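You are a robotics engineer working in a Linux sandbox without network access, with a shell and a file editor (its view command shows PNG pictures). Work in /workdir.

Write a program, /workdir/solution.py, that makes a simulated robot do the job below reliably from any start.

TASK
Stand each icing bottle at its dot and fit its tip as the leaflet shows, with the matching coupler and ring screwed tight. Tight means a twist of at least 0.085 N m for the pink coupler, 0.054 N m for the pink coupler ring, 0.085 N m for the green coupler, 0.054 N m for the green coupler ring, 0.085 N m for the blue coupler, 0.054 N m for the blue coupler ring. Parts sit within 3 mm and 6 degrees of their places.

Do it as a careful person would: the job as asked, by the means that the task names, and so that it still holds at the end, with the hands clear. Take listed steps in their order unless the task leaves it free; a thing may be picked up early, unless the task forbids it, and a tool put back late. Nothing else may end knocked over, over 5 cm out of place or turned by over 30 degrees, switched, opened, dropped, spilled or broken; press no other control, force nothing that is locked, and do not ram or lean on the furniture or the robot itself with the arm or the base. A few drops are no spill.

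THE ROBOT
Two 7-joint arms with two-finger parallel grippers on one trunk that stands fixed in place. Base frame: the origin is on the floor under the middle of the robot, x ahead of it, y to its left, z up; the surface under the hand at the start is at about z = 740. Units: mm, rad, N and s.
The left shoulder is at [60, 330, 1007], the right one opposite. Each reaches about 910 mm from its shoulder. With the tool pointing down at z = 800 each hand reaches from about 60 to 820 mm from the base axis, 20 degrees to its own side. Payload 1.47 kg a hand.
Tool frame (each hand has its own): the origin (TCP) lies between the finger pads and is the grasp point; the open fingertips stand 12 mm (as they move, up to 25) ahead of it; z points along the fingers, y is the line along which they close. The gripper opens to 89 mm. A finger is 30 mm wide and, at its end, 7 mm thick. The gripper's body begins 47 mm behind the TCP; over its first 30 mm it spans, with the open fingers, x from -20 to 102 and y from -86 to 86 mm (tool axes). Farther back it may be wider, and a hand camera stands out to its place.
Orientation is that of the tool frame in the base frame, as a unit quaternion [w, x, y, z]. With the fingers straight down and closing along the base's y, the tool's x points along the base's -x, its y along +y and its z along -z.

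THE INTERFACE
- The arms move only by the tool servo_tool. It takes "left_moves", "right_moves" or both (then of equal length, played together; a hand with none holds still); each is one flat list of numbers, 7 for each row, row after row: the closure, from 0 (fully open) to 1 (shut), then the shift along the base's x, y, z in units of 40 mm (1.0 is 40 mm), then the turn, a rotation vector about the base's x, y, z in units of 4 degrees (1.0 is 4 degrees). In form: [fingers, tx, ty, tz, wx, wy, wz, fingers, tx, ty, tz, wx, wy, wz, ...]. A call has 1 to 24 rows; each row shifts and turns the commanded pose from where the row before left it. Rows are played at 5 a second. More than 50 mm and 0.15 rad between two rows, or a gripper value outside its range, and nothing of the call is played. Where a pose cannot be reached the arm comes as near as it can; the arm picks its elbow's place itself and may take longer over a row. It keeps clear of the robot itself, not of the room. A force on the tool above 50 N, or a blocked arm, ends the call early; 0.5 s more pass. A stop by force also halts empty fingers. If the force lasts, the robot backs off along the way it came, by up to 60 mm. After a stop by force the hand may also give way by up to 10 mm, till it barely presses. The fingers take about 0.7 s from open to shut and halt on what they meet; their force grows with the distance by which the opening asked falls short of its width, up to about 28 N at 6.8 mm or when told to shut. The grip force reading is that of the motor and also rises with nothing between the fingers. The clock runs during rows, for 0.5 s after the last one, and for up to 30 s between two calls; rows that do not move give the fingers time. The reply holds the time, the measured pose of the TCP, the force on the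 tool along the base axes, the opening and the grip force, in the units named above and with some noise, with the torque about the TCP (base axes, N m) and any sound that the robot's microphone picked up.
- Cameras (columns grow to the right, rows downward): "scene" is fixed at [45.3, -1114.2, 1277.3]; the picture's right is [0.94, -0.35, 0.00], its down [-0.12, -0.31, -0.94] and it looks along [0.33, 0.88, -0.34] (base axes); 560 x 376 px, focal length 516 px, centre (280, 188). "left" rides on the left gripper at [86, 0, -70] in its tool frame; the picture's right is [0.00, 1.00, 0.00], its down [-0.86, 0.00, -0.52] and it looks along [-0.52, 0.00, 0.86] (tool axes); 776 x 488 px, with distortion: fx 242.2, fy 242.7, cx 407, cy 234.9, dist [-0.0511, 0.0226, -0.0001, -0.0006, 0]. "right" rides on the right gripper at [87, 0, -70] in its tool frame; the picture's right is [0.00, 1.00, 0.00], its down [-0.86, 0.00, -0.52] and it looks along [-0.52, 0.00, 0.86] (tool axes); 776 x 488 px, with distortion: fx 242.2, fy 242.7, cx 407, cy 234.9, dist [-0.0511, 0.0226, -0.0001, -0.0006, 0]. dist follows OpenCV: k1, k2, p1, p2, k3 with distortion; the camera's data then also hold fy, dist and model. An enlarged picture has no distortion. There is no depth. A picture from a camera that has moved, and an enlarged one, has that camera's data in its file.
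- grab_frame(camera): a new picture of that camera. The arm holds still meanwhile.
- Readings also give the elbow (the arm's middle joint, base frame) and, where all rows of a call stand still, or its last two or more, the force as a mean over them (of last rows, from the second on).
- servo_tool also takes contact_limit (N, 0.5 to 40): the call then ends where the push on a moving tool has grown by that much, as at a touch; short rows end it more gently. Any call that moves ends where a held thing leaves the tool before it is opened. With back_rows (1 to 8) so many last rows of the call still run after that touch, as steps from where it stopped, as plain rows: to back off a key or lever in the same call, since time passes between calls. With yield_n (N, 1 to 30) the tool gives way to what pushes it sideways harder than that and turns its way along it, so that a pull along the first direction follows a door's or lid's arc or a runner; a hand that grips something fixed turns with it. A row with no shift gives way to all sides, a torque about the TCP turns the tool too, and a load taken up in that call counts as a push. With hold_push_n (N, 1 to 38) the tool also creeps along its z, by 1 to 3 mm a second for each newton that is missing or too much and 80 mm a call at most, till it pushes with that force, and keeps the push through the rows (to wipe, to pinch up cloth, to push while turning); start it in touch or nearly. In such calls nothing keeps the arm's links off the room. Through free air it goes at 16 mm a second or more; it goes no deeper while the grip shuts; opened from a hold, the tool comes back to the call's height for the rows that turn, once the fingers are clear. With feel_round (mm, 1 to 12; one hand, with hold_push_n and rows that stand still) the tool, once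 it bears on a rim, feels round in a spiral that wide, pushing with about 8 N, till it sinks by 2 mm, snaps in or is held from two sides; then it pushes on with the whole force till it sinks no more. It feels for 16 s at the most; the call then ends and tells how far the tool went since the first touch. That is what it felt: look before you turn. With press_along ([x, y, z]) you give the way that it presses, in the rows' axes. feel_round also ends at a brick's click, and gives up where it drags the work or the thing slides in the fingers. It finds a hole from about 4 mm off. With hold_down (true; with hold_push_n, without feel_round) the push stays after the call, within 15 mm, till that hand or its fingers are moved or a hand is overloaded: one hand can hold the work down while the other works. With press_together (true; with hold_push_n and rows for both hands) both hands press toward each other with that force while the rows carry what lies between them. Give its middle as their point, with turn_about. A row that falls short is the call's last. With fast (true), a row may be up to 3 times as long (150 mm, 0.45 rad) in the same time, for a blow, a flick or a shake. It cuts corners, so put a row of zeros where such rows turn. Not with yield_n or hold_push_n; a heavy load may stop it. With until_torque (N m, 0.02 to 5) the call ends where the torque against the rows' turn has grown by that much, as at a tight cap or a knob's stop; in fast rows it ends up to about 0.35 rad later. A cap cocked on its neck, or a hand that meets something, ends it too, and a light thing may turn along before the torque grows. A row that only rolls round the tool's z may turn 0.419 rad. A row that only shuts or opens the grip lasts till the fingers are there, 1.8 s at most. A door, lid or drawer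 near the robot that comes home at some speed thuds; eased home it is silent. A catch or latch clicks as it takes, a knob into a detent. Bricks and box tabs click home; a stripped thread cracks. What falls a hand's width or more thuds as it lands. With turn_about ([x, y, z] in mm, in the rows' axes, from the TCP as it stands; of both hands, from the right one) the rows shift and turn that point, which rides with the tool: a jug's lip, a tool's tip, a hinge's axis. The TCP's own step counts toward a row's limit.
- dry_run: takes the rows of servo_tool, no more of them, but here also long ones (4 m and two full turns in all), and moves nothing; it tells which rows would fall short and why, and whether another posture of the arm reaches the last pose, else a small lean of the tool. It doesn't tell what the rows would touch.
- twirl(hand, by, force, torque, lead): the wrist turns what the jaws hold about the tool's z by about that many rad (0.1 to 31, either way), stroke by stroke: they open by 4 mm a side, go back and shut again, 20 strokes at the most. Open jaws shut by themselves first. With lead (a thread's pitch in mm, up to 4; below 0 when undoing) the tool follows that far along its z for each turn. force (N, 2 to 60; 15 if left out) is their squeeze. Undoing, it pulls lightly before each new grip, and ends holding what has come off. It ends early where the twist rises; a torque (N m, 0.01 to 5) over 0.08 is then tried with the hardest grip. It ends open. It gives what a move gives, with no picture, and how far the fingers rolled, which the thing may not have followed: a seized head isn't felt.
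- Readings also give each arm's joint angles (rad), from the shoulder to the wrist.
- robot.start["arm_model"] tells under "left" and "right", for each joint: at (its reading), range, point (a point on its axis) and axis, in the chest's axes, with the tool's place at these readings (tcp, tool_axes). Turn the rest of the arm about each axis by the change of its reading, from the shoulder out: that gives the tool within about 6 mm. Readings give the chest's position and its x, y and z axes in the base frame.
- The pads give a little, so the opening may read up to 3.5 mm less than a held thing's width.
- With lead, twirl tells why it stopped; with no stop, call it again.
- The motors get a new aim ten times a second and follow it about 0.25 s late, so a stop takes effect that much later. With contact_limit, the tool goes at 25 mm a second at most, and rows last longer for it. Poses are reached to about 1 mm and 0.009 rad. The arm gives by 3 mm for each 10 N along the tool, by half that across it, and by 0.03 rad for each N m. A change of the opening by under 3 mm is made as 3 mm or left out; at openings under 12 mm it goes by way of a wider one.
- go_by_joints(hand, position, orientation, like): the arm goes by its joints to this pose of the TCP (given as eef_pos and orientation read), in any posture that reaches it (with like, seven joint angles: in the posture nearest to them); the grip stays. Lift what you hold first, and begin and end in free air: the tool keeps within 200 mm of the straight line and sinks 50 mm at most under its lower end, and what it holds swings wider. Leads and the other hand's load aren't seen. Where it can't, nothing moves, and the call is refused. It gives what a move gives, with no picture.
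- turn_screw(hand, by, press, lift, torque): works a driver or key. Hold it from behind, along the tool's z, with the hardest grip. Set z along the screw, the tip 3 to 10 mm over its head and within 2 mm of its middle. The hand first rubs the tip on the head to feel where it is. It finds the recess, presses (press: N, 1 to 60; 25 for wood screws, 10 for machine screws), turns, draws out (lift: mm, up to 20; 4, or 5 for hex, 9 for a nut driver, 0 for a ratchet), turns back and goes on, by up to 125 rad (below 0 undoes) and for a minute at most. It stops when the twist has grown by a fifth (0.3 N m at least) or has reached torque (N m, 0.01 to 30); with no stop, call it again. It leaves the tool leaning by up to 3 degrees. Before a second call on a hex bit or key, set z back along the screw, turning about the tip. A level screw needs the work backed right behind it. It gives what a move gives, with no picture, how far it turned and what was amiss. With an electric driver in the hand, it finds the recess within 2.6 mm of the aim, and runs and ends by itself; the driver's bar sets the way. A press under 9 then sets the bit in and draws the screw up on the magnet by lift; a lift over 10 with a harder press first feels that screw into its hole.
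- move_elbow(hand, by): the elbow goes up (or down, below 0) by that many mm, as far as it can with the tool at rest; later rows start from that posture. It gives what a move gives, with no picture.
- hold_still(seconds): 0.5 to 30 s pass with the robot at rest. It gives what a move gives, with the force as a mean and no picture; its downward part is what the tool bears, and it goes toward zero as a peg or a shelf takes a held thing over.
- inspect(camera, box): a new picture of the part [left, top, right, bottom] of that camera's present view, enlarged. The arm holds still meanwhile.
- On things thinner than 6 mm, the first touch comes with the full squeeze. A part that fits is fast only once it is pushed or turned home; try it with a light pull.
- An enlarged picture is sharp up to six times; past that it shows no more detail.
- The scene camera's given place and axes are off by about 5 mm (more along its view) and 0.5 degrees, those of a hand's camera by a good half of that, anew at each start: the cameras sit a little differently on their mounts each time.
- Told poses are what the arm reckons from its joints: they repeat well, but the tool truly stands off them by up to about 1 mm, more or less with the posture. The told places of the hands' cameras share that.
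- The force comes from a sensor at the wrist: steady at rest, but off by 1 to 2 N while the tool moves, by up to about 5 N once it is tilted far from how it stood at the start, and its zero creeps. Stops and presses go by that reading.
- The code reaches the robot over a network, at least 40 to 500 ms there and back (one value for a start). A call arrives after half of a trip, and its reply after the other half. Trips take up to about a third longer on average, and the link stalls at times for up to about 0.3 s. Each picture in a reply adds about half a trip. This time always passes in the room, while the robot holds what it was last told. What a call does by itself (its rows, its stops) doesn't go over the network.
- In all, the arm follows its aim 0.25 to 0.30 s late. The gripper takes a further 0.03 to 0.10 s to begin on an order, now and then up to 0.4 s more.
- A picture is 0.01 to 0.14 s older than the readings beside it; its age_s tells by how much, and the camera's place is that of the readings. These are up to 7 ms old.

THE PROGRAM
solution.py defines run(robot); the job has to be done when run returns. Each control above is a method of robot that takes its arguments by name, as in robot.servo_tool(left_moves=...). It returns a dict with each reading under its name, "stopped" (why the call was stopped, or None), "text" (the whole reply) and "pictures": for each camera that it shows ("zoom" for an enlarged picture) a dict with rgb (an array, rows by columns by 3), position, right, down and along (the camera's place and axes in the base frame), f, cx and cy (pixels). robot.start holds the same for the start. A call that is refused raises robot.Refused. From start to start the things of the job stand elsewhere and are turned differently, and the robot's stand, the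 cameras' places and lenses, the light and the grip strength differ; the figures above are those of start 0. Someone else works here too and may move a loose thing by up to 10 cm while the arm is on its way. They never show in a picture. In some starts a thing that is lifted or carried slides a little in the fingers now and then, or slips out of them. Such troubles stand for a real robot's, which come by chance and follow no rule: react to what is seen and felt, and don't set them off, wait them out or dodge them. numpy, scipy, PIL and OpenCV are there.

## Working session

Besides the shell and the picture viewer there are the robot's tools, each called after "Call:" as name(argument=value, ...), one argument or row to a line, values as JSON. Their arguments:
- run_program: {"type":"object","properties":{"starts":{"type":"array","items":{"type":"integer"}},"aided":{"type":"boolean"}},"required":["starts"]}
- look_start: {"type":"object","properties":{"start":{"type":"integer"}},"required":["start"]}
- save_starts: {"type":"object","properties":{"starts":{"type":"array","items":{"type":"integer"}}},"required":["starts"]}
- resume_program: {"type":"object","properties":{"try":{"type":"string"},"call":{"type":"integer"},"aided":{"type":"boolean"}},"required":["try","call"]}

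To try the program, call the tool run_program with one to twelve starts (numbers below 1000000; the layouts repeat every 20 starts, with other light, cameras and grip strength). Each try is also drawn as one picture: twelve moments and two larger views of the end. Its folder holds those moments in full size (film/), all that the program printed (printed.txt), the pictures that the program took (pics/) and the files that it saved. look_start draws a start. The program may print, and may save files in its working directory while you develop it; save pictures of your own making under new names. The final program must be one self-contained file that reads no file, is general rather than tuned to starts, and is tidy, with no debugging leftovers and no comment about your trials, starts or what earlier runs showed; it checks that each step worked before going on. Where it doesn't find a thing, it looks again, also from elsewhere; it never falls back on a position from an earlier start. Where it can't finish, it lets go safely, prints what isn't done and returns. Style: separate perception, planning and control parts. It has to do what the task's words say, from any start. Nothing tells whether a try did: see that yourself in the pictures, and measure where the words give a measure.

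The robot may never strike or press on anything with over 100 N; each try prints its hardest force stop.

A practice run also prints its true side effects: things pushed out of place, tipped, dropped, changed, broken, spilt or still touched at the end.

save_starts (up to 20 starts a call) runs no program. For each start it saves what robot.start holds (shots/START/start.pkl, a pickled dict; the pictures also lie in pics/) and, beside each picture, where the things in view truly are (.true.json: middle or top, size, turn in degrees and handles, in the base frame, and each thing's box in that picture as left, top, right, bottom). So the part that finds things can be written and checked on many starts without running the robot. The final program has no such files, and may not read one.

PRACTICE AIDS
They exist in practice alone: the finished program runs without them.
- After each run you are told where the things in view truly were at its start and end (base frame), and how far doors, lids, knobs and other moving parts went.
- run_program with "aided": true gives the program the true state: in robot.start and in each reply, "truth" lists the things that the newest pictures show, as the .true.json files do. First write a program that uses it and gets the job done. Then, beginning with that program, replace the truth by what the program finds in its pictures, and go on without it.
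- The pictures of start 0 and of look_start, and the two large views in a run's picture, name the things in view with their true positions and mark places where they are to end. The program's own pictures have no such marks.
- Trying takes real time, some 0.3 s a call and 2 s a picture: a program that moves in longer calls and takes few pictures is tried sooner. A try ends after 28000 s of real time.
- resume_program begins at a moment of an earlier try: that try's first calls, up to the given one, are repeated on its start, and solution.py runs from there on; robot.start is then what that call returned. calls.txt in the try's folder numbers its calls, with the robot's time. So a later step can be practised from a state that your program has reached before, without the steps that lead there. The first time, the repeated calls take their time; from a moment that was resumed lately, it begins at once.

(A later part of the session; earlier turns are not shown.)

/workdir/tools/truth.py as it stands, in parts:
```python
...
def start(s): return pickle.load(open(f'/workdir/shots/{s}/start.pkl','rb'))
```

Call:
run_program(
  starts=[8],
  aided=true,
)

```text
start 8: the program ran to its end; ended at 4 s after 11 calls; force stops 0; side effects: none; picture: runs/002_start8/film.png
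truly, at the start (base frame, mm): icing bottle stand middle [420.0, -177.0, 758.0], turned -98.0 degrees; pink icing bottle middle [637.0, 106.0, 787.0], turned 66.0 degrees; gold star tip middle [443.0, -396.0, 757.0], turned -174.0 degrees; green icing bottle middle [555.0, 221.0, 787.0], turned 11.0 degrees; copper leaf tip middle [481.0, -413.0, 757.0], turned -176.0 degrees; blue icing bottle middle [511.0, 31.0, 787.0], turned 25.0 degrees; steel round tip middle [579.0, -305.0, 757.0], turned 36.0 degrees; pink coupler middle [285.0, 24.0, 757.0], turned -98.0 degrees; pink coupler ring middle [277.0, -391.0, 746.0], turned -31.0 degrees; green coupler middle [353.0, 135.0, 757.0], turned 52.0 degrees; green coupler ring middle [440.0, -478.0, 746.0], turned 13.0 degrees; blue coupler middle [428.0, 110.0, 757.0], turned 0.0 degrees; blue coupler ring middle [309.0, -308.0, 746.0], turned 1.0 degrees; icing bottle leaflet middle [725.0, -199.0, 873.0], turned -84.0 degrees
truly, at the end (base frame, mm): icing bottle stand middle [420.0, -177.0, 758.0], turned -98.0 degrees; pink icing bottle middle [637.0, 106.0, 787.0], turned 66.0 degrees; gold star tip middle [443.0, -396.0, 757.0], turned -174.0 degrees; green icing bottle middle [555.0, 221.0, 787.0], turned 11.0 degrees; copper leaf tip middle [481.0, -413.0, 757.0], turned -176.0 degrees; blue icing bottle middle [511.0, 31.0, 787.0], turned 25.0 degrees; steel round tip middle [579.0, -305.0, 757.0], turned 36.0 degrees; pink coupler middle [285.0, 24.0, 757.0], turned -98.0 degrees; pink coupler ring middle [277.0, -391.0, 746.0], turned -31.0 degrees; green coupler middle [353.0, 135.0, 757.0], turned 52.0 degrees; green coupler ring middle [440.0, -478.0, 746.0], turned 13.0 degrees; blue coupler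 middle [428.0, 110.0, 757.0], turned 0.0 degrees; blue coupler ring middle [309.0, -308.0, 746.0], turned 1.0 degrees; icing bottle leaflet middle [725.0, -199.0, 873.0], turned -84.0 degrees
  0.    ]), 'down': array([-0.1312, -0.3748, -0.9178]), 'along': array([ 0.3032,  0.8662, -0.3971]), 'f': 2724.8, 'cx': -429.0, 'cy': 601.6, 'age_s': 0.074, 'rgb': (376, 560, 3)}
{'position': array([ 143.2, -916.9, 1167.2]), 'right': array([ 0.9439, -0.3304,  0.    ]), 'down': array([-0.1312, -0.3748, -0.9178]), 'along': array([ 0.3032,  0.8662, -0.3971]), 'f': 2724.8, 'cx': -831.9, 'cy': 574.7, 'age_s': 0.09, 'rgb': (376, 560, 3)}
{'position': array([ 143.2, -916.9, 1167.2]), 'right': array([ 0.9439, -0.3304,  0.    ]), 'down': array([-0.1312, -0.3748, -0.9178]), 'along': array([ 0.3032,  0.8662, -0.3971]), 'f': 2724.8, 'cx': -429.0, 'cy': 279.3, 'age_s': 0.083, 'rgb': (376, 560, 3)}
{'position': array([ 143.2, -916.9, 1167.2]), 'right': array([ 0.9439, -0.3304,  0.    ]), 'down': array([-0.1312, -0.3748, -0.9178]), 'along': array([ 0.3032,  0.8662, -0.3971]), 'f': 2724.8, 'cx': -778.2, 'cy': 225.6, 'age_s': 0.086, 'rgb': (376, 560, 3)}
{'position': array([ 143.2, -916.9, 1167.2]), 'right': array([ 0.9439, -0.3304,  0.    ]), 'down': array([-0.1312, -0.3748, -0.9178]), 'along': array([ 0.3032,  0.8662, -0.3971]), 'f': 3178.9, 'cx': -58.4, 'cy': 457.5, 'age_s': 0.102, 'rgb': (376, 560, 3)}
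{'position': array([ 143.2, -916.9, 1167.2]), 'right': array([ 0.9439, -0.3304,  0.    ]), 'down': array([-0.1312, -0.3748, -0.9178]), 'along': array([ 0.3032,  0.8662, -0.3971]), 'f': 3178.9, 'cx': 699.9, 'cy': 319.6, 'age_s': 0.082, 'rgb': (376, 560, 3)}
{'position': array([ 143.2, -916.9, 1167.2]), 'right': array([ 0.9439, -0.3304,  0.    ]), 'down': array([-0.1312, -0.3748, -0.9178]), 'along': array([ 0.3032,  0.8662, -0.3971]), 'f': 3178.9, 'cx': 511.9, 'cy': -632.9, 'age_s': 0.098, 'rgb': (376, 560, 3)}
{'position': array([ 143.2, -916.9, 1167.2]), 'right': array([ 0.9439, -0.3304,  0.    ]), 'down': array([-0.1312, -0.3748, -0.9178]), 'along': array([ 0.3032,  0.8662, -0.3971]), 'f': 3178.9, 'cx': -215.1, 'cy': -451.2, 'age_s': 0.081, 'rgb': (376, 560, 3)}
{'position': array([ 143.2, -916.9, 1167.2]), 'right': array([ 0.9439, -0.3304,  0.    ]), 'down': array([-0.1312, -0.3748, -0.9178]), 'along': array([ 0.3032,  0.8662, -0.3971]), 'f': 3178.9, 'cx': -409.3, 'cy': -457.5, 'age_s': 0.087, 'rgb': (376, 560, 3)}
{'position': array([ 143.2, -916.9, 1167.2]), 'right': array([ 0.9439, -0.3304,  0.    ]), 'down': array([-0.1312, -0.3748, -0.9178]), 'along': array([ 0.3032,  0.8662, -0.3971]), 'f': 3178.9, 'cx': -522.1, 'cy': -156.7, 'age_s': 0.09, 'rgb': (376, 560, 3)}
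```

```bash
cd /workdir; ls -R runs/002_start8 | head -60; cat runs/002_start8/calls.txt; head -c 5000 runs/002_start8/printed.txt
```

```text
runs/002_start8:
calls.txt
film
film.png
pics
printed.txt
solution.py

runs/002_start8/film:
00_0s.png
01_0s.png
02_0s.png
03_0s.png
04_0s.png
05_0s.png
06_4s.png
07_4s.png
08_4s.png
09_4s.png
10_4s.png
11_4s.png

runs/002_start8/pics:
000_left.json
000_left.png
000_right.json
000_right.png
000_scene.json
000_scene.png
001_zoom.json
001_zoom.png
002_zoom.json
002_zoom.png
003_zoom.json
003_zoom.png
004_zoom.json
004_zoom.png
005_zoom.json
005_zoom.png
006_zoom.json
006_zoom.png
007_zoom.json
007_zoom.png
008_zoom.json
008_zoom.png
009_zoom.json
009_zoom.png
010_zoom.json
010_zoom.png
011_zoom.json
011_zoom.png
1 0.2 s inspect
2 0.5 s inspect
3 0.9 s inspect
4 1.2 s inspect
5 1.6 s inspect
6 1.9 s inspect
7 2.3 s inspect
8 2.7 s inspect
9 3.0 s inspect
10 3.4 s inspect
11 3.7 s inspect
[{'name': 'icing bottle stand', 'centre': [420.0, -177.0, 758.0], 'size': [260.0, 100.0, 36.0], 'yaw': -98.0, 'tilt': 0, 'foot_top_z': [740.0, 776.0]}, {'name': 'pink icing bottle', 'centre': [637.0, 106.0, 787.0], 'size': [44.0, 44.0, 94.0], 'yaw': 66.0, 'tilt': 0, 'foot_top_z': [740.0, 834.0]}, {'name': 'gold star tip', 'centre': [443.0, -396.0, 757.0], 'size': [21.0, 21.0, 34.0], 'yaw': -174.0, 'tilt': 0, 'foot_top_z': [740.0, 774.0]}, {'name': 'green icing bottle', 'centre': [555.0, 221.0, 787.0], 'size': [44.0, 44.0, 94.0], 'yaw': 11.0, 'tilt': 0, 'foot_top_z': [740.0, 834.0]}, {'name': 'copper leaf tip', 'centre': [481.0, -413.0, 757.0], 'size': [21.0, 21.0, 34.0], 'yaw': -176.0, 'tilt': 0, 'foot_top_z': [740.0, 774.0]}, {'name': 'blue icing bottle', 'centre': [511.0, 31.0, 787.0], 'size': [44.0, 44.0, 94.0], 'yaw': 25.0, 'tilt': 0, 'foot_top_z':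 [740.0, 834.0]}, {'name': 'steel round tip', 'centre': [579.0, -305.0, 757.0], 'size': [21.0, 21.0, 34.0], 'yaw': 36.0, 'tilt': 0, 'foot_top_z': [740.0, 774.0]}, {'name': 'pink coupler', 'centre': [285.0, 24.0, 757.0], 'size': [36.0, 36.0, 35.0], 'yaw': -98.0, 'tilt': 0, 'foot_top_z': [740.0, 775.0]}, {'name': 'pink coupler ring', 'centre': [277.0, -391.0, 746.0], 'size': [30.0, 30.0, 13.0], 'yaw': -31.0, 'tilt': 0, 'foot_top_z': [740.0, 753.0]}, {'name': 'green coupler', 'centre': [353.0, 135.0, 757.0], 'size': [36.0, 36.0, 35.0], 'yaw': 52.0, 'tilt': 0, 'foot_top_z': [740.0, 775.0]}, {'name': 'green coupler ring', 'centre': [440.0, -478.0, 746.0], 'size': [30.0, 30.0, 13.0], 'yaw': 13.0, 'tilt': 0, 'foot_top_z': [740.0, 753.0]}, {'name': 'blue coupler', 'centre': [428.0, 110.0, 757.0], 'size': [36.0, 36.0, 35.0], 'yaw': 0.0, 'tilt': 0, 'foot_top_z': [740.0, 775.0]}, {'name': 'blue coupler ring', 'centre': [309.0, -308.0, 746.0], 'size': [30.0, 30.0, 13.0], 'yaw': 1.0, 'tilt': 0, 'foot_top_z': [740.0, 753.0]}, {'name': 'icing bottle leaflet', 'centre': [725.0, -199.0, 873.0], 'size': [420.0, 193.0, 265.0], 'yaw': -84.0, 'tilt': 0, 'foot_top_z': [740.0, 1005.0]}]
['Refused', '__class__', '__delattr__', '__dict__', '__dir__', '__doc__', '__eq__', '__firstlineno__', '__format__', '__ge__', '__getattr__', '__getattribute__', '__getstate__', '__gt__', '__hash__', '__init__', '__init_subclass__', '__le__', '__lt__', '__module__', '__ne__', '__new__', '__reduce__', '__reduce_ex__', '__repr__', '__setattr__', '__sizeof__', '__static_attributes__', '__str__', '__subclasshook__', '__weakref__', '_answer', '_n', 'start']
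2.21 times; it has an f, cx and cy of its own
{'position': array([ 143.2, -916.9, 1167.2]), 'right': array([ 0.9439, -0.3304,  0.    ]), 'down': array([-0.1312, -0.3748, -0.9178]), 'along': array([ 0.3032,  0.8662, -0.3971]), 'f': 1122.0, 'cx': -59.3, 'cy': 280.9, 'age_s': 0.091, 'rgb': (376, 560, 3)}
{'position': array([ 143.2, -916.9, 1167.2]), 'right': array([ 0.9439, -0.3304,  0.    ]), 'down': array([-0.1312, -0.3748, -0.9178]), 'along': array([ 0.3032,  0.8662, -0.3971]), 'f': 2724.8, 'cx': -429.0, 'cy': 601.6, 'age_s': 0.074, 'rgb': (376, 560, 3)}
{'position': array([ 143.2, -916.9, 1167.2]), 'right': array([ 0.9439, -0.3304,  0.    ]), 'down': array([-0.1312, -0.3748, -0.9178]), 'along': array([ 0.3032,  0.8662, -0.3971]), 'f': 2724.8, 'cx': -831.9, 'cy': 574.7, 'age_s': 0.09, 'rgb': (376, 560, 3)}
{'position': array([ 143.2, -916.9, 1167.2]), 'right': array([ 0.9439, -0.3304,  0.    ]), 'down': array([-0.1312, -0.3748, -0.9178]), 'along': array([ 0.3032,  0.8662, -0.3971]), 'f': 2724.8, 'cx': -429.0, 'cy': 279.3, 'age_s': 0.083, 'rgb': (376, 560, 3)}
{'position': array([ 143.2, -916.9, 1167.2]), 'right': array([ 0.9439, -0.3304,  0.    ]), 'down': array([-0.1312, -0.3748, -0.9178]), 'along': array([ 0.3032,  0.8662, -0.3971]), 'f': 2724.8, 'cx': -778.2, 'cy': 225.6, 'age_s': 0.086, 'rgb': (376, 560, 3)}
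{'position': array([ 143.2, -916.9, 1167.2]), 'right': array([ 0.9439, -0.3304,  0.    ]), 'down': array([-0.1312, -0.3748, -0.9178]), 'along': array([ 0.3032,  0.8662, -0.3971]), 'f': 3178.9, 'cx': -58.4, 'cy': 457.5, 'age_s': 0.102, 'rgb': (376, 560, 3)}
{'position': array([ 143.2, -916.9, 1167.2]), 'right': array([ 0.9439, -0.3304,  0.    ]), 'down': array([-0.1312, -0.3748, -0.9178]), 'along': array([ 0.3032,  0.8662, -0.3971]), 'f': 3178.9, 'cx': 699.9, 'cy': 319.6, 'age_s': 0.082, 'rgb': (376, 560, 3)}
{'position': array([ 143.2, -916.9, 1167.2]), 'right': array([ 0.9439, -0.3304,  0.    ]), 'down': array([-0.1312, -0.3748, -0.9178]), 'along': array([ 0.3032,  0.8662, -0.3971]), 'f': 3178.9, 'cx': 511.9, 'cy': -632.9, 'age_s': 0.098, 'rgb': (376, 560, 3)}
{'position': array([ 143.2, -916.9, 1167.2]), 'right': array([ 0.9439, -0.3304,  0.    ]), 'down': array([-0.1312, -0.3748, -0.9178]), 'along': array([ 0.3032,  0.8662, -0.3971]), 'f': 3178.9, 'cx': -215.1, 'cy': -451.2, 'age_s': 0.081, 'rgb': (376, 560, 3)}
{'position': array([ 143.2, -916.9, 1167.2]), 'right': array([ 0.9439, -0.3304,  0.    ]), 'down': array([-0.1312, -0.3748, -0.9178
```

```bash
cd /workdir; cat > tools/mont.py <<'E'
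import sys
from PIL import Image
def mont(files,out,cols=3,scale=1.0,rot=False):
    ims=[Image.open(f).convert('RGB') if isinstance(f,str) else Image.fromarray(f) for f in files]
    if rot: ims=[i.rotate(180) for i in ims]
    w=max(i.width for i in ims); h=max(i.height for i in ims)
    rows=(len(ims)+cols-1)//cols
    M=Image.new('RGB',(w*cols,h*rows))
    for k,i in enumerate(ims): M.paste(i,((k%cols)*w,(k//cols)*h))
    if scale!=1: M=M.resize((int(M.width*scale),int(M.height*scale)),Image.LANCZOS)
    M.save(out)
if __name__=='__main__':
    mont(sys.argv[4:],sys.argv[1],int(sys.argv[2]),float(sys.argv[3]))
E
python3 tools/mont.py view/a.png 2 1.4 runs/002_start8/pics/00[2-5]_zoom.png; python3 tools/mont.py view/b.png 3 1 runs/002_start8/pics/00[6-9]_zoom.png runs/002_start8/pics/01*_zoom.png
```

```text
(no output)
```

View /workdir/view/a.png

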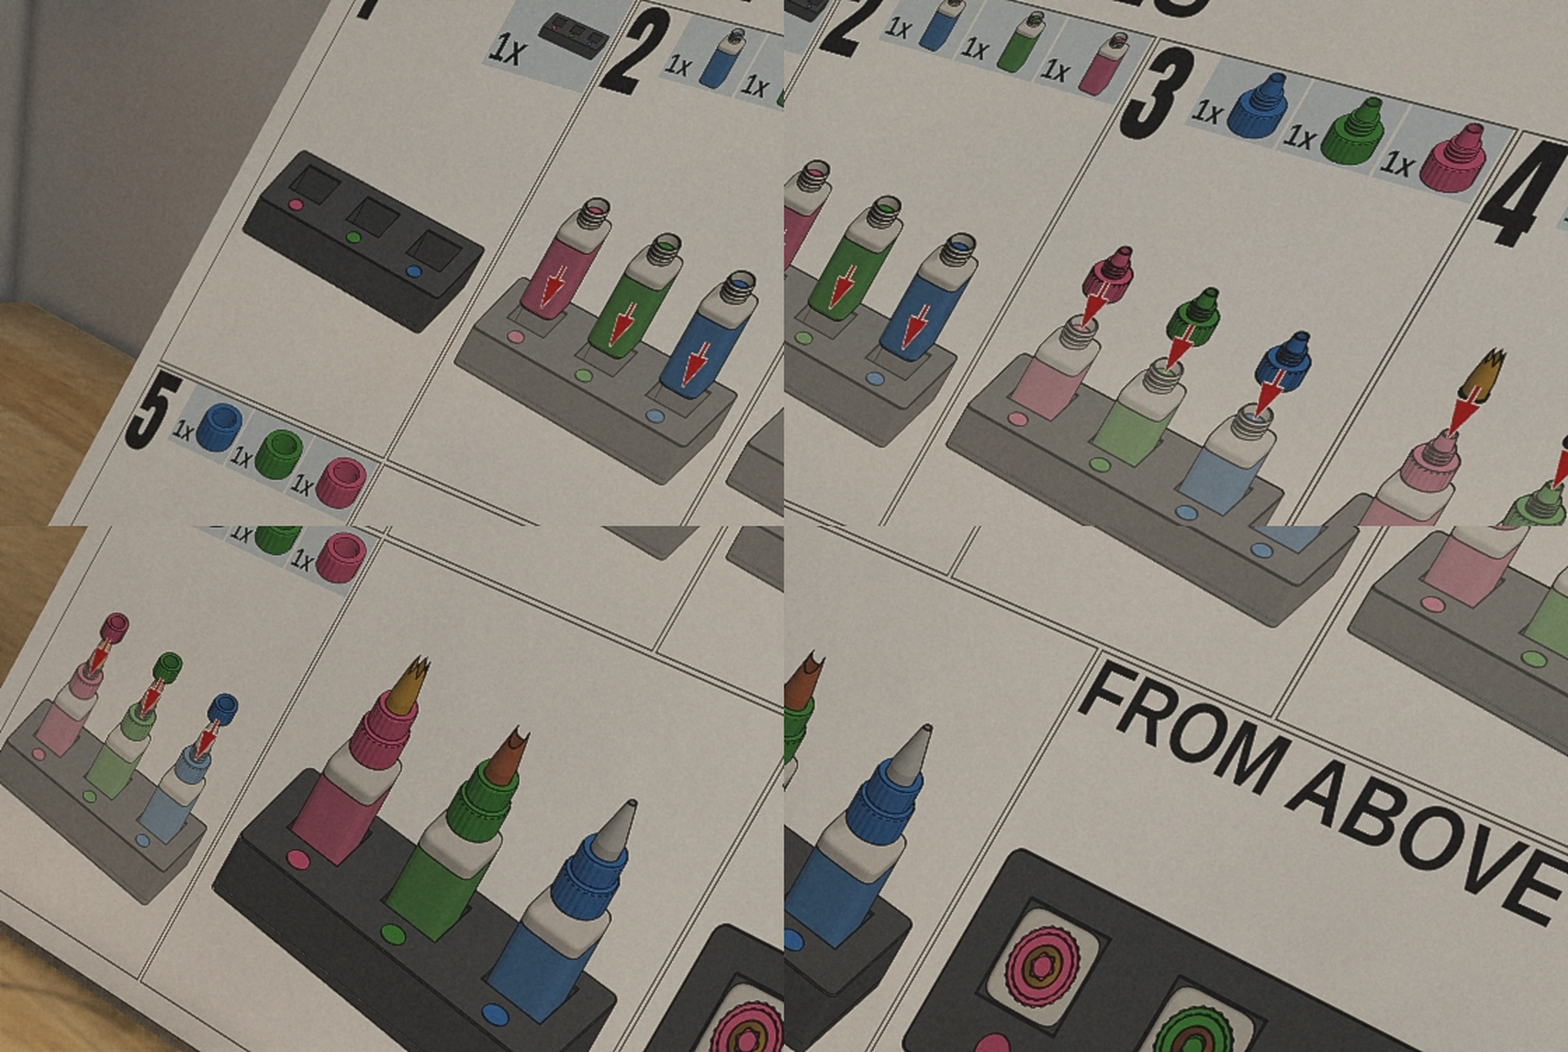

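View /workdir/view/b.png

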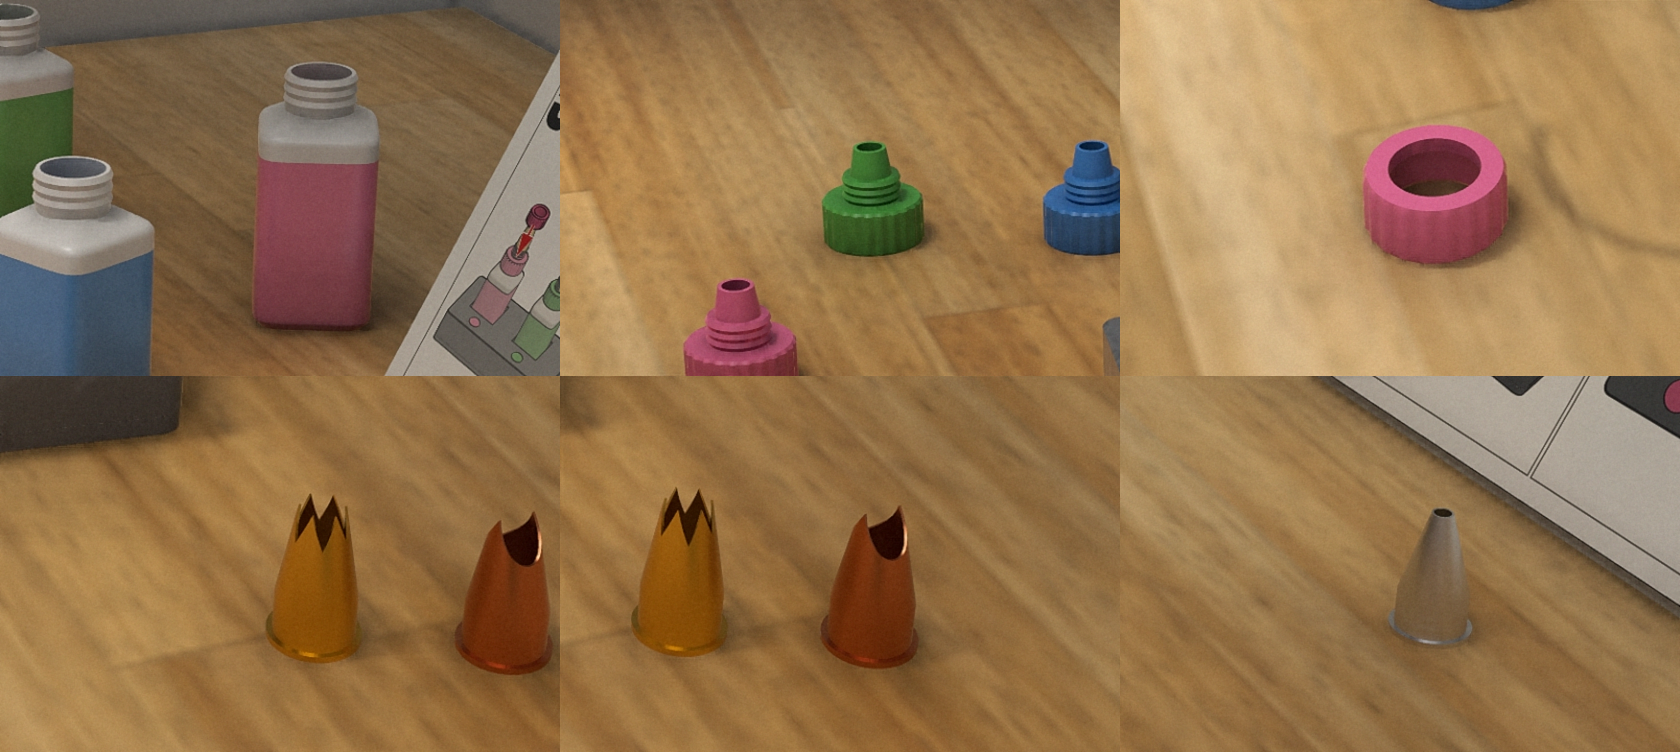

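```bash
cd /workdir; cat > solution.py <<'E'
import numpy as np, pickle
from PIL import Image
def proj(p,P):
    d=np.array(P)-p['position']; z=d@p['along']
    return p['cx']+p['f']*(d@p['right'])/z, p['cy']+p['f']*(d@p['down'])/z, z
def run(robot):
    T={t['name']:t for t in robot.start['truth']}
    p=robot.start['pictures']['scene']
    if 'icing bottle leaflet' in T: c=np.array(T['icing bottle leaflet']['centre'])+[-50,0,-40]
    else: c=np.array(T['icing bottle stand']['centre'])+[250,-70,75]
    u,v,z=proj(p,c)
    s=p['f']/z*150
    r=robot.inspect(camera='scene',box=[int(u-s),int(v-s*.67),int(min(559,u+s)),int(v+s*.67)])
E
```

```text
(no output)
```

Call:
run_program(
  starts=[20,41,62,83,104,125,146,167,188,209,230,253],
  aided=true,
)

```text
start 20: the program ran to its end; ended at 0 s after 1 calls; force stops 0; side effects: none; picture: runs/003_start20/film.png
truly, at the start (base frame, mm): icing bottle stand middle [465.0, 36.0, 758.0], turned -171.0 degrees; pink icing bottle middle [444.0, 271.0, 787.0], turned 48.0 degrees; gold star tip middle [539.0, -212.0, 757.0], turned 66.0 degrees; green icing bottle middle [502.0, 526.0, 787.0], turned 127.0 degrees; copper leaf tip middle [574.0, -85.0, 757.0], turned 49.0 degrees; blue icing bottle middle [583.0, 300.0, 787.0], turned 54.0 degrees; steel round tip middle [665.0, -212.0, 757.0], turned -40.0 degrees; pink coupler middle [471.0, 351.0, 757.0], turned -120.0 degrees; pink coupler ring middle [504.0, -145.0, 746.0], turned -36.0 degrees; green coupler middle [400.0, 350.0, 757.0], turned 53.0 degrees; green coupler ring middle [481.0, -365.0, 746.0], turned -165.0 degrees; blue coupler middle [307.0, 414.0, 757.0], turned 109.0 degrees; blue coupler ring middle [394.0, -121.0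, 746.0], turned -103.0 degrees
truly, at the end (base frame, mm): icing bottle stand middle [465.0, 36.0, 758.0], turned -171.0 degrees; pink icing bottle middle [444.0, 271.0, 787.0], turned 48.0 degrees; gold star tip middle [539.0, -212.0, 757.0], turned 66.0 degrees; green icing bottle middle [502.0, 526.0, 787.0], turned 127.0 degrees; copper leaf tip middle [574.0, -85.0, 757.0], turned 49.0 degrees; blue icing bottle middle [583.0, 300.0, 787.0], turned 54.0 degrees; steel round tip middle [665.0, -212.0, 757.0], turned -40.0 degrees; pink coupler middle [471.0, 351.0, 757.0], turned -120.0 degrees; pink coupler ring middle [504.0, -145.0, 746.0], turned -36.0 degrees; green coupler middle [400.0, 350.0, 757.0], turned 53.0 degrees; green coupler ring middle [481.0, -365.0, 746.0], turned -165.0 degrees; blue coupler middle [307.0, 414.0, 757.0], turned 109.0 degrees; blue coupler ring middle [394.0, -121.0, 746.0], turned -103.0 degrees

start 41: the program ran to its end; ended at 0 s after 1 calls; force stops 0; side effects: none; picture: runs/003_start41/film.png
truly, at the start (base frame, mm): icing bottle stand middle [470.0, -122.0, 758.0], turned -9.0 degrees; pink icing bottle middle [423.0, 32.0, 787.0], turned -74.0 degrees; gold star tip middle [588.0, -405.0, 757.0], turned -41.0 degrees; green icing bottle middle [536.0, 312.0, 787.0], turned -3.0 degrees; copper leaf tip middle [497.0, -296.0, 757.0], turned -55.0 degrees; blue icing bottle middle [559.0, 50.0, 787.0], turned -115.0 degrees; steel round tip middle [444.0, -229.0, 757.0], turned 73.0 degrees; pink coupler middle [309.0, 100.0, 757.0], turned 111.0 degrees; pink coupler ring middle [445.0, -421.0, 746.0], turned -121.0 degrees; green coupler middle [501.0, 164.0, 757.0],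 turned -52.0 degrees; green coupler ring middle [300.0, -487.0, 746.0], turned -92.0 degrees; blue coupler middle [321.0, 271.0, 757.0], turned -85.0 degrees; blue coupler ring middle [313.0, -252.0, 746.0], turned 138.0 degrees; icing bottle leaflet middle [761.0, -41.0, 873.0], turned -80.0 degrees
truly, at the end (base frame, mm): icing bottle stand middle [470.0, -122.0, 758.0], turned -9.0 degrees; pink icing bottle middle [423.0, 32.0, 787.0], turned -74.0 degrees; gold star tip middle [588.0, -405.0, 757.0], turned -41.0 degrees; green icing bottle middle [536.0, 312.0, 787.0], turned -3.0 degrees; copper leaf tip middle [497.0, -296.0, 757.0], turned -55.0 degrees; blue icing bottle middle [559.0, 50.0, 787.0], turned -115.0 degrees; steel round tip middle [444.0, -229.0, 757.0], turned 73.0 degrees; pink coupler middle [309.0, 100.0, 757.0], turned 111.0 degrees; pink coupler ring middle [445.0, -421.0, 746.0], turned -121.0 degrees; green coupler middle [501.0, 164.0, 757.0], turned -52.0 degrees; green coupler ring middle [300.0, -487.0, 746.0], turned -92.0 degrees; blue coupler middle [321.0, 271.0, 757.0], turned -85.0 degrees; blue coupler ring middle [313.0, -252.0, 746.0], turned 138.0 degrees; icing bottle leaflet middle [761.0, -41.0, 873.0], turned -80.0 degrees

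start 62: the program ran to its end; ended at 0 s after 1 calls; force stops 0; side effects: none; picture: runs/003_start62/film.png
truly, at the start (base frame, mm): icing bottle stand middle [658.0, -124.0, 758.0], turned 86.0 degrees; pink icing bottle middle [820.0, 121.0, 787.0], turned -137.0 degrees; gold star tip middle [604.0, -521.0, 757.0], turned 136.0 degrees; green icing bottle middle [783.0, 218.0, 787.0], turned 26.0 degrees; copper leaf tip middle [705.0, -338.0, 757.0], turned -114.0 degrees; blue icing bottle middle [704.0, 97.0, 787.0], turned 33.0 degrees; steel round tip middle [646.0, -465.0, 757.0], turned -16.0 degrees; pink coupler middle [533.0, -40.0, 757.0], turned -149.0 degrees; pink coupler ring middle [516.0, -268.0, 746.0], turned 119.0 degrees; green coupler middle [452.0, 80.0, 757.0], turned 84.0 degrees; green coupler ring middle [583.0, -426.0, 746.0], turned -105.0 degrees; blue coupler middle [618.0, 104.0, 757.0], turned 159.0 degrees; blue coupler ring middle [633.0, -310.0, 746.0], turned 174.0 degrees
truly, at the end (base frame, mm): icing bottle stand middle [658.0, -124.0, 758.0], turned 86.0 degrees; pink icing bottle middle [820.0, 121.0, 787.0], turned -137.0 degrees; gold star tip middle [604.0, -521.0, 757.0], turned 136.0 degrees; green icing bottle middle [783.0, 218.0, 787.0], turned 26.0 degrees; copper leaf tip middle [705.0, -338.0, 757.0], turned -114.0 degrees; blue icing bottle middle [704.0, 97.0, 787.0], turned 33.0 degrees; steel round tip middle [646.0, -465.0, 757.0], turned -16.0 degrees; pink coupler middle [533.0, -40.0, 757.0], turned -149.0 degrees; pink coupler ring middle [516.0, -268.0, 746.0], turned 119.0 degrees; green coupler middle [452.0, 80.0, 757.0], turned 84.0 degrees; green coupler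 ring middle [583.0, -426.0, 746.0], turned -105.0 degrees; blue coupler middle [618.0, 104.0, 757.0], turned 159.0 degrees; blue coupler ring middle [633.0, -310.0, 746.0], turned 174.0 degrees

start 83: the program ran to its end; ended at 0 s after 1 calls; force stops 0; side effects: none; picture: runs/003_start83/film.png
truly, at the start (base frame, mm): icing bottle stand middle [537.0, -103.0, 758.0], turned -88.0 degrees; pink icing bottle middle [540.0, 89.0, 787.0], turned 150.0 degrees; gold star tip middle [697.0, -398.0, 757.0], turned 143.0 degrees; green icing bottle middle [618.0, 201.0, 787.0], turned -15.0 degrees; copper leaf tip middle [529.0, -348.0, 757.0], turned 31.0 degrees; blue icing bottle middle [666.0, -37.0, 787.0], turned 72.0 degrees; steel round tip middle [494.0, -285.0, 757.0], turned 157.0 degrees; pink coupler middle [414.0, 43.0, 757.0], turned 144.0 degrees; pink coupler ring middle [359.0, -384.0, 746.0], turned -130.0 degrees; green coupler middle [475.0, 159.0, 757.0], turned -42.0 degrees; green coupler ring middle [495.0, -416.0, 746.0], turned 112.0 degrees; blue coupler middle [415.0, 347.0, 757.0], turned -52.0 degrees; blue coupler ring middle [452.0, -171.0, 746.0], turned -1.0 degrees; icing bottle leaflet middle [825.0, 43.0, 873.0], turned -86.0 degrees
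truly, at the end (base frame, mm): icing bottle stand middle [537.0, -103.0, 758.0], turned -88.0 degrees; pink icing bottle middle [540.0, 89.0, 787.0], turned 150.0 degrees; gold star tip middle [697.0, -398.0, 757.0], turned 143.0 degrees; green icing bottle middle [618.0, 201.0, 787.0], turned -15.0 degrees; copper leaf tip middle [529.0, -348.0, 757.0], turned 31.0 degrees; blue icing bottle middle [666.0, -37.0, 787.0], turned 72.0 degrees; steel round tip middle [494.0, -285.0, 757.0], turned 157.0 degrees; pink coupler middle [414.0, 43.0, 757.0], turned 144.0 degrees; pink coupler ring middle [359.0, -384.0, 746.0], turned -130.0 degrees; green coupler middle [475.0, 159.0, 757.0], turned -42.0 degrees; green coupler ring middle [495.0, -416.0, 746.0], turned 112.0 degrees; blue coupler middle [415.0, 347.0, 757.0], turned -52.0 degrees; blue coupler ring middle [452.0, -171.0, 746.0], turned -1.0 degrees; icing bottle leaflet middle [825.0, 43.0, 873.0], turned -86.0 degrees

start 104: the program ran to its end; ended at 0 s after 1 calls; force stops 0; side effects: none; picture: runs/003_start104/film.png
truly, at the start (base frame, mm): icing bottle stand middle [534.0, 84.0, 758.0], turned 101.0 degrees; pink icing bottle middle [741.0, 317.0, 787.0], turned -90.0 degrees; gold star tip middle [525.0, -239.0, 757.0], turned 111.0 degrees; green icing bottle middle [496.0, 501.0, 787.0], turned -18.0 degrees; copper leaf tip middle [674.0, -46.0, 757.0], turned -167.0 degrees; blue icing bottle middle [619.0, 276.0, 787.0], turned -26.0 degrees; steel round tip middle [574.0, -175.0, 757.0], turned 48.0 degrees; pink coupler middle [419.0, 209.0, 757.0], turned 21.0 degrees; pink coupler ring middle [451.0, -191.0, 746.0], turned 121.0 degrees; green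 coupler middle [497.0, 288.0, 757.0], turned -156.0 degrees; green coupler ring middle [451.0, -290.0, 746.0], turned 144.0 degrees; blue coupler middle [417.0, 388.0, 757.0], turned -171.0 degrees; blue coupler ring middle [506.0, -139.0, 746.0], turned -18.0 degrees
truly, at the end (base frame, mm): icing bottle stand middle [534.0, 84.0, 758.0], turned 101.0 degrees; pink icing bottle middle [741.0, 317.0, 787.0], turned -90.0 degrees; gold star tip middle [525.0, -239.0, 757.0], turned 111.0 degrees; green icing bottle middle [496.0, 501.0, 787.0], turned -18.0 degrees; copper leaf tip middle [674.0, -46.0, 757.0], turned -167.0 degrees; blue icing bottle middle [619.0, 276.0, 787.0], turned -26.0 degrees; steel round tip middle [574.0, -175.0, 757.0], turned 48.0 degrees; pink coupler middle [419.0, 209.0, 757.0], turned 21.0 degrees; pink coupler ring middle [451.0, -191.0, 746.0], turned 121.0 degrees; green coupler middle [497.0, 288.0, 757.0], turned -156.0 degrees; green coupler ring middle [451.0, -290.0, 746.0], turned 144.0 degrees; blue coupler middle [417.0, 388.0, 757.0], turned -171.0 degrees; blue coupler ring middle [506.0, -139.0, 746.0], turned -18.0 degrees

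start 125: the program ran to its end; ended at 0 s after 1 calls; force stops 0; side effects: none; picture: runs/003_start125/film.png
truly, at the start (base frame, mm): icing bottle stand middle [564.0, -32.0, 758.0], turned -117.0 degrees; pink icing bottle middle [733.0, 303.0, 787.0], turned -35.0 degrees; gold star tip middle [659.0, -271.0, 757.0], turned -114.0 degrees; green icing bottle middle [776.0, 383.0, 787.0], turned -121.0 degrees; copper leaf tip middle [712.0, -270.0, 757.0], turned -157.0 degrees; blue icing bottle middle [671.0, 163.0, 787.0], turned 49.0 degrees; steel round tip middle [653.0, -208.0, 757.0], turned -19.0 degrees; pink coupler middle [526.0, 180.0, 757.0], turned -12.0 degrees; pink coupler ring middle [504.0, -355.0, 746.0], turned 140.0 degrees; green coupler middle [597.0, 209.0, 757.0], turned 17.0 degrees; green coupler ring middle [497.0, -487.0, 746.0], turned 6.0 degrees; blue coupler middle [485.0, 394.0, 757.0], turned -45.0 degrees; blue coupler ring middle [486.0, -245.0, 746.0], turned 3.0 degrees
truly, at the end (base frame, mm): icing bottle stand middle [564.0, -32.0, 758.0], turned -117.0 degrees; pink icing bottle middle [733.0, 303.0, 787.0], turned -35.0 degrees; gold star tip middle [659.0, -271.0, 757.0], turned -114.0 degrees; green icing bottle middle [776.0, 383.0, 787.0], turned -121.0 degrees; copper leaf tip middle [712.0, -270.0, 757.0], turned -157.0 degrees; blue icing bottle middle [671.0, 163.0, 787.0], turned 49.0 degrees; steel round tip middle [653.0, -208.0, 757.0], turned -19.0 degrees; pink coupler middle [526.0, 180.0, 757.0], turned -12.0 degrees; pink coupler ring middle [504.0, -355.0, 746.0], turned 140.0 degrees; green coupler middle [597.0, 209.0, 757.0], turned 17.0 degrees; green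 coupler ring middle [497.0, -487.0, 746.0], turned 6.0 degrees; blue coupler middle [485.0, 394.0, 757.0], turned -45.0 degrees; blue coupler ring middle [486.0, -245.0, 746.0], turned 3.0 degrees

start 146: the program ran to its end; ended at 0 s after 1 calls; force stops 0; side effects: none; picture: runs/003_start146/film.png
truly, at the start (base frame, mm): icing bottle stand middle [486.0, -131.0, 758.0], turned 0.0 degrees; pink icing bottle middle [673.0, 179.0, 787.0], turned -118.0 degrees; gold star tip middle [501.0, -335.0, 757.0], turned 22.0 degrees; green icing bottle middle [542.0, 275.0, 787.0], turned -3.0 degrees; copper leaf tip middle [608.0, -255.0, 757.0], turned 93.0 degrees; blue icing bottle middle [539.0, 80.0, 787.0], turned -37.0 degrees; steel round tip middle [560.0, -312.0, 757.0], turned -75.0 degrees; pink coupler middle [444.0, 60.0, 757.0], turned -130.0 degrees; pink coupler ring middle [425.0, -378.0, 746.0], turned 177.0 degrees; green coupler middle [318.0, 190.0, 757.0], turned -25.0 degrees; green coupler ring middle [350.0, -466.0, 746.0], turned -117.0 degrees; blue coupler middle [432.0, 334.0, 757.0], turned -40.0 degrees; blue coupler ring middle [438.0, -224.0, 746.0], turned 80.0 degrees; icing bottle leaflet middle [777.0, -155.0, 873.0], turned -89.0 degrees
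truly, at the end (base frame, mm): icing bottle stand middle [486.0, -131.0, 758.0], turned 0.0 degrees; pink icing bottle middle [673.0, 179.0, 787.0], turned -118.0 degrees; gold star tip middle [501.0, -335.0, 757.0], turned 22.0 degrees; green icing bottle middle [542.0, 275.0, 787.0], turned -3.0 degrees; copper leaf tip middle [608.0, -255.0, 757.0], turned 93.0 degrees; blue icing bottle middle [539.0, 80.0, 787.0], turned -37.0 degrees; steel round tip middle [560.0, -312.0, 757.0], turned -75.0 degrees; pink coupler middle [444.0, 60.0, 757.0], turned -130.0 degrees; pink coupler ring middle [425.0, -378.0, 746.0], turned 177.0 degrees; green coupler middle [318.0, 190.0, 757.0], turned -25.0 degrees; green coupler ring middle [350.0, -466.0, 746.0], turned -117.0 degrees; blue coupler middle [432.0, 334.0, 757.0], turned -40.0 degrees; blue coupler ring middle [438.0, -224.0, 746.0], turned 80.0 degrees; icing bottle leaflet middle [777.0, -155.0, 873.0], turned -89.0 degrees

start 167: the program ran to its end; ended at 1 s after 1 calls; force stops 0; side effects: none; picture: runs/003_start167/film.png
truly, at the start (base frame, mm): icing bottle stand middle [492.0, -28.0, 758.0], turned -125.0 degrees; pink icing bottle middle [563.0, 287.0, 787.0], turned 175.0 degrees; gold star tip middle [631.0, -317.0, 757.0], turned -168.0 degrees; green icing bottle middle [627.0, 359.0, 787.0], turned -55.0 degrees; copper leaf tip middle [530.0, -211.0, 757.0], turned -105.0 degrees; blue icing bottle middle [500.0, 187.0, 787.0], turned -120.0 degrees; steel round tip middle [630.0, -212.0, 757.0], turned 66.0 degrees; pink coupler middle [414.0, 169.0, 757.0], turned -180.0 degrees; pink coupler ring middle [484.0, -271.0, 746.0], turned -30.0 degrees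; green coupler middle [416.0, 235.0, 757.0], turned 69.0 degrees; green coupler ring middle [537.0, -355.0, 746.0], turned -164.0 degrees; blue coupler middle [452.0, 325.0, 757.0], turned 175.0 degrees; blue coupler ring middle [423.0, -279.0, 746.0], turned 54.0 degrees; icing bottle leaflet middle [774.0, -30.0, 873.0], turned -91.0 degrees
truly, at the end (base frame, mm): icing bottle stand middle [492.0, -28.0, 758.0], turned -125.0 degrees; pink icing bottle middle [563.0, 287.0, 787.0], turned 175.0 degrees; gold star tip middle [631.0, -317.0, 757.0], turned -168.0 degrees; green icing bottle middle [627.0, 359.0, 787.0], turned -55.0 degrees; copper leaf tip middle [530.0, -211.0, 757.0], turned -105.0 degrees; blue icing bottle middle [500.0, 187.0, 787.0], turned -120.0 degrees; steel round tip middle [630.0, -212.0, 757.0], turned 66.0 degrees; pink coupler middle [414.0, 169.0, 757.0], turned -180.0 degrees; pink coupler ring middle [484.0, -271.0, 746.0], turned -30.0 degrees; green coupler middle [416.0, 235.0, 757.0], turned 69.0 degrees; green coupler ring middle [537.0, -355.0, 746.0], turned -164.0 degrees; blue coupler middle [452.0, 325.0, 757.0], turned 175.0 degrees; blue coupler ring middle [423.0, -279.0, 746.0], turned 54.0 degrees; icing bottle leaflet middle [774.0, -30.0, 873.0], turned -91.0 degrees

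start 188: the program ran to its end; ended at 0 s after 1 calls; force stops 0; side effects: none; picture: runs/003_start188/film.png
truly, at the start (base frame, mm): icing bottle stand middle [420.0, -177.0, 758.0], turned -98.0 degrees; pink icing bottle middle [637.0, 106.0, 787.0], turned 66.0 degrees; gold star tip middle [443.0, -396.0, 757.0], turned -174.0 degrees; green icing bottle middle [555.0, 221.0, 787.0], turned 11.0 degrees; copper leaf tip middle [481.0, -413.0, 757.0], turned -176.0 degrees; blue icing bottle middle [511.0, 31.0, 787.0], turned 25.0 degrees; steel round tip middle [579.0, -305.0, 757.0], turned 36.0 degrees; pink coupler middle [285.0, 24.0, 757.0], turned -98.0 degrees; pink coupler ring middle [277.0, -391.0, 746.0], turned -31.0 degrees; green coupler middle [353.0, 135.0, 757.0], turned 52.0 degrees; green coupler ring middle [440.0, -478.0, 746.0], turned 13.0 degrees; blue coupler middle [428.0, 110.0, 757.0], turned 0.0 degrees; blue coupler ring middle [309.0, -308.0, 746.0], turned 1.0 degrees; icing bottle leaflet middle [725.0, -199.0, 873.0], turned -84.0 degrees
truly, at the end (base frame, mm): icing bottle stand middle [420.0, -177.0, 758.0], turned -98.0 degrees; pink icing bottle middle [637.0, 106.0, 787.0], turned 66.0 degrees; gold star tip middle [443.0, -396.0, 757.0], turned -174.0 degrees; green icing bottle middle [555.0, 221.0, 787.0], turned 11.0 degrees; copper leaf tip middle [481.0, -413.0, 757.0], turned -176.0 degrees; blue icing bottle middle [511.0, 31.0, 787.0], turned 25.0 degrees; steel round tip middle [579.0, -305.0, 757.0], turned 36.0 degrees; pink coupler middle [285.0, 24.0, 757.0], turned -98.0 degrees; pink coupler ring middle [277.0, -391.0, 746.0], turned -31.0 degrees; green coupler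 middle [353.0, 135.0, 757.0], turned 52.0 degrees; green coupler ring middle [440.0, -478.0, 746.0], turned 13.0 degrees; blue coupler middle [428.0, 110.0, 757.0], turned 0.0 degrees; blue coupler ring middle [309.0, -308.0, 746.0], turned 1.0 degrees; icing bottle leaflet middle [725.0, -199.0, 873.0], turned -84.0 degrees

start 209: the program ran to its end; ended at 0 s after 1 calls; force stops 0; side effects: none; picture: runs/003_start209/film.png
truly, at the start (base frame, mm): icing bottle stand middle [446.0, -134.0, 758.0], turned -120.0 degrees; pink icing bottle middle [571.0, 184.0, 787.0], turned 33.0 degrees; gold star tip middle [573.0, -455.0, 757.0], turned -131.0 degrees; green icing bottle middle [441.0, 251.0, 787.0], turned 130.0 degrees; copper leaf tip middle [534.0, -380.0, 757.0], turned 62.0 degrees; blue icing bottle middle [500.0, 60.0, 787.0], turned 134.0 degrees; steel round tip middle [503.0, -322.0, 757.0], turned -116.0 degrees; pink coupler middle [302.0, -50.0, 757.0], turned -80.0 degrees; pink coupler ring middle [342.0, -379.0, 746.0], turned -46.0 degrees; green coupler middle [430.0, 71.0, 757.0], turned -172.0 degrees; green coupler ring middle [468.0, -466.0, 746.0], turned 16.0 degrees; blue coupler middle [341.0, 173.0, 757.0], turned 113.0 degrees; blue coupler ring middle [379.0, -318.0, 746.0], turned -81.0 degrees; icing bottle leaflet middle [787.0, -148.0, 873.0], turned -97.0 degrees
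truly, at the end (base frame, mm): icing bottle stand middle [446.0, -134.0, 758.0], turned -120.0 degrees; pink icing bottle middle [571.0, 184.0, 787.0], turned 33.0 degrees; gold star tip middle [573.0, -455.0, 757.0], turned -131.0 degrees; green icing bottle middle [441.0, 251.0, 787.0], turned 130.0 degrees; copper leaf tip middle [534.0, -380.0, 757.0], turned 62.0 degrees; blue icing bottle middle [500.0, 60.0, 787.0], turned 134.0 degrees; steel round tip middle [503.0, -322.0, 757.0], turned -116.0 degrees; pink coupler middle [302.0, -50.0, 757.0], turned -80.0 degrees; pink coupler ring middle [342.0, -379.0, 746.0], turned -46.0 degrees; green coupler middle [430.0, 71.0, 757.0], turned -172.0 degrees; green coupler ring middle [468.0, -466.0, 746.0], turned 16.0 degrees; blue coupler middle [341.0, 173.0, 757.0], turned 113.0 degrees; blue coupler ring middle [379.0, -318.0, 746.0], turned -81.0 degrees; icing bottle leaflet middle [787.0, -148.0, 873.0], turned -97.0 degrees

start 230: the program ran to its end; ended at 0 s after 1 calls; force stops 0; side effects: none; picture: runs/003_start230/film.png
truly, at the start (base frame, mm): icing bottle stand middle [434.0, -72.0, 758.0], turned -91.0 degrees; pink icing bottle middle [468.0, 314.0, 787.0], turned -94.0 degrees; gold star tip middle [489.0, -336.0, 757.0], turned 68.0 degrees; green icing bottle middle [541.0, 302.0, 787.0], turned -171.0 degrees; copper leaf tip middle [377.0, -266.0, 757.0], turned -120.0 degrees; blue icing bottle middle [513.0, 161.0, 787.0], turned 29.0 degrees; steel round tip middle [566.0, -219.0, 757.0], turned -1.0 degrees; pink coupler middle [305.0, 147.0, 757.0], turned 123.0 degrees; pink coupler ring middle [301.0, -251.0, 746.0], turned 32.0 degrees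; green coupler middle [401.0, 135.0, 757.0], turned -55.0 degrees; green coupler ring middle [333.0, -420.0, 746.0], turned 50.0 degrees; blue coupler middle [317.0, 358.0, 757.0], turned 159.0 degrees; blue coupler ring middle [262.0, -101.0, 746.0], turned -172.0 degrees; icing bottle leaflet middle [732.0, -66.0, 873.0], turned -82.0 degrees
truly, at the end (base frame, mm): icing bottle stand middle [434.0, -72.0, 758.0], turned -91.0 degrees; pink icing bottle middle [468.0, 314.0, 787.0], turned -94.0 degrees; gold star tip middle [489.0, -336.0, 757.0], turned 68.0 degrees; green icing bottle middle [541.0, 302.0, 787.0], turned -171.0 degrees; copper leaf tip middle [377.0, -266.0, 757.0], turned -120.0 degrees; blue icing bottle middle [513.0, 161.0, 787.0], turned 29.0 degrees; steel round tip middle [566.0, -219.0, 757.0], turned -1.0 degrees; pink coupler middle [305.0, 147.0, 757.0], turned 123.0 degrees; pink coupler ring middle [301.0, -251.0, 746.0], turned 32.0 degrees; green coupler middle [401.0, 135.0, 757.0], turned -55.0 degrees; green coupler ring middle [333.0, -420.0, 746.0], turned 50.0 degrees; blue coupler middle [317.0, 358.0, 757.0], turned 159.0 degrees; blue coupler ring middle [262.0, -101.0, 746.0], turned -172.0 degrees; icing bottle leaflet middle [732.0, -66.0, 873.0], turned -82.0 degrees

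start 253: the program ran to its end; ended at 0 s after 1 calls; force stops 0; side effects: none; picture: runs/003_start253/film.png
truly, at the start (base frame, mm): icing bottle stand middle [433.0, 51.0, 758.0], turned 52.0 degrees; pink icing bottle middle [684.0, 371.0, 787.0], turned -77.0 degrees; gold star tip middle [553.0, -288.0, 757.0], turned 174.0 degrees; green icing bottle middle [515.0, 470.0, 787.0], turned -169.0 degrees; copper leaf tip middle [677.0, -188.0, 757.0], turned 179.0 degrees; blue icing bottle middle [600.0, 324.0, 787.0], turned -164.0 degrees; steel round tip middle [647.0, -133.0, 757.0], turned 30.0 degrees; pink coupler middle [508.0, 297.0, 757.0], turned -165.0 degrees; pink coupler ring middle [379.0, -231.0, 746.0], turned 21.0 degrees; green coupler middle [356.0, 283.0, 757.0], turned -54.0 degrees; green coupler ring middle [467.0, -203.0, 746.0], turned -134.0 degrees; blue coupler middle [428.0, 501.0, 757.0], turned 42.0 degrees; blue coupler ring middle [413.0, -127.0, 746.0], turned -1.0 degrees; icing bottle leaflet middle [801.0, 106.0, 873.0], turned -97.0 degrees
truly, at the end (base frame, mm): icing bottle stand middle [433.0, 51.0, 758.0], turned 52.0 degrees; pink icing bottle middle [684.0, 371.0, 787.0], turned -77.0 degrees; gold star tip middle [553.0, -288.0, 757.0], turned 174.0 degrees; green icing bottle middle [515.0, 470.0, 787.0], turned -169.0 degrees; copper leaf tip middle [677.0, -188.0, 757.0], turned 179.0 degrees; blue icing bottle middle [600.0, 324.0, 787.0], turned -164.0 degrees; steel round tip middle [647.0, -133.0, 757.0], turned 30.0 degrees; pink coupler middle [508.0, 297.0, 757.0], turned -165.0 degrees; pink coupler ring middle [379.0, -231.0, 746.0], turned 21.0 degrees;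 green coupler middle [356.0, 283.0, 757.0], turned -54.0 degrees; green coupler ring middle [467.0, -203.0, 746.0], turned -134.0 degrees; blue coupler middle [428.0, 501.0, 757.0], turned 42.0 degrees; blue coupler ring middle [413.0, -127.0, 746.0], turned -1.0 degrees; icing bottle leaflet middle [801.0, 106.0, 873.0], turned -97.0 degrees
```

```bash
cd /workdir; python3 tools/mont.py view/a.png 4 0.8 runs/003_*/pics/001_zoom.png; ls runs
```

```text
002_start8
003_start104
003_start125
003_start146
003_start167
003_start188
003_start20
003_start209
003_start230
003_start253
003_start41
003_start62
003_start83
```

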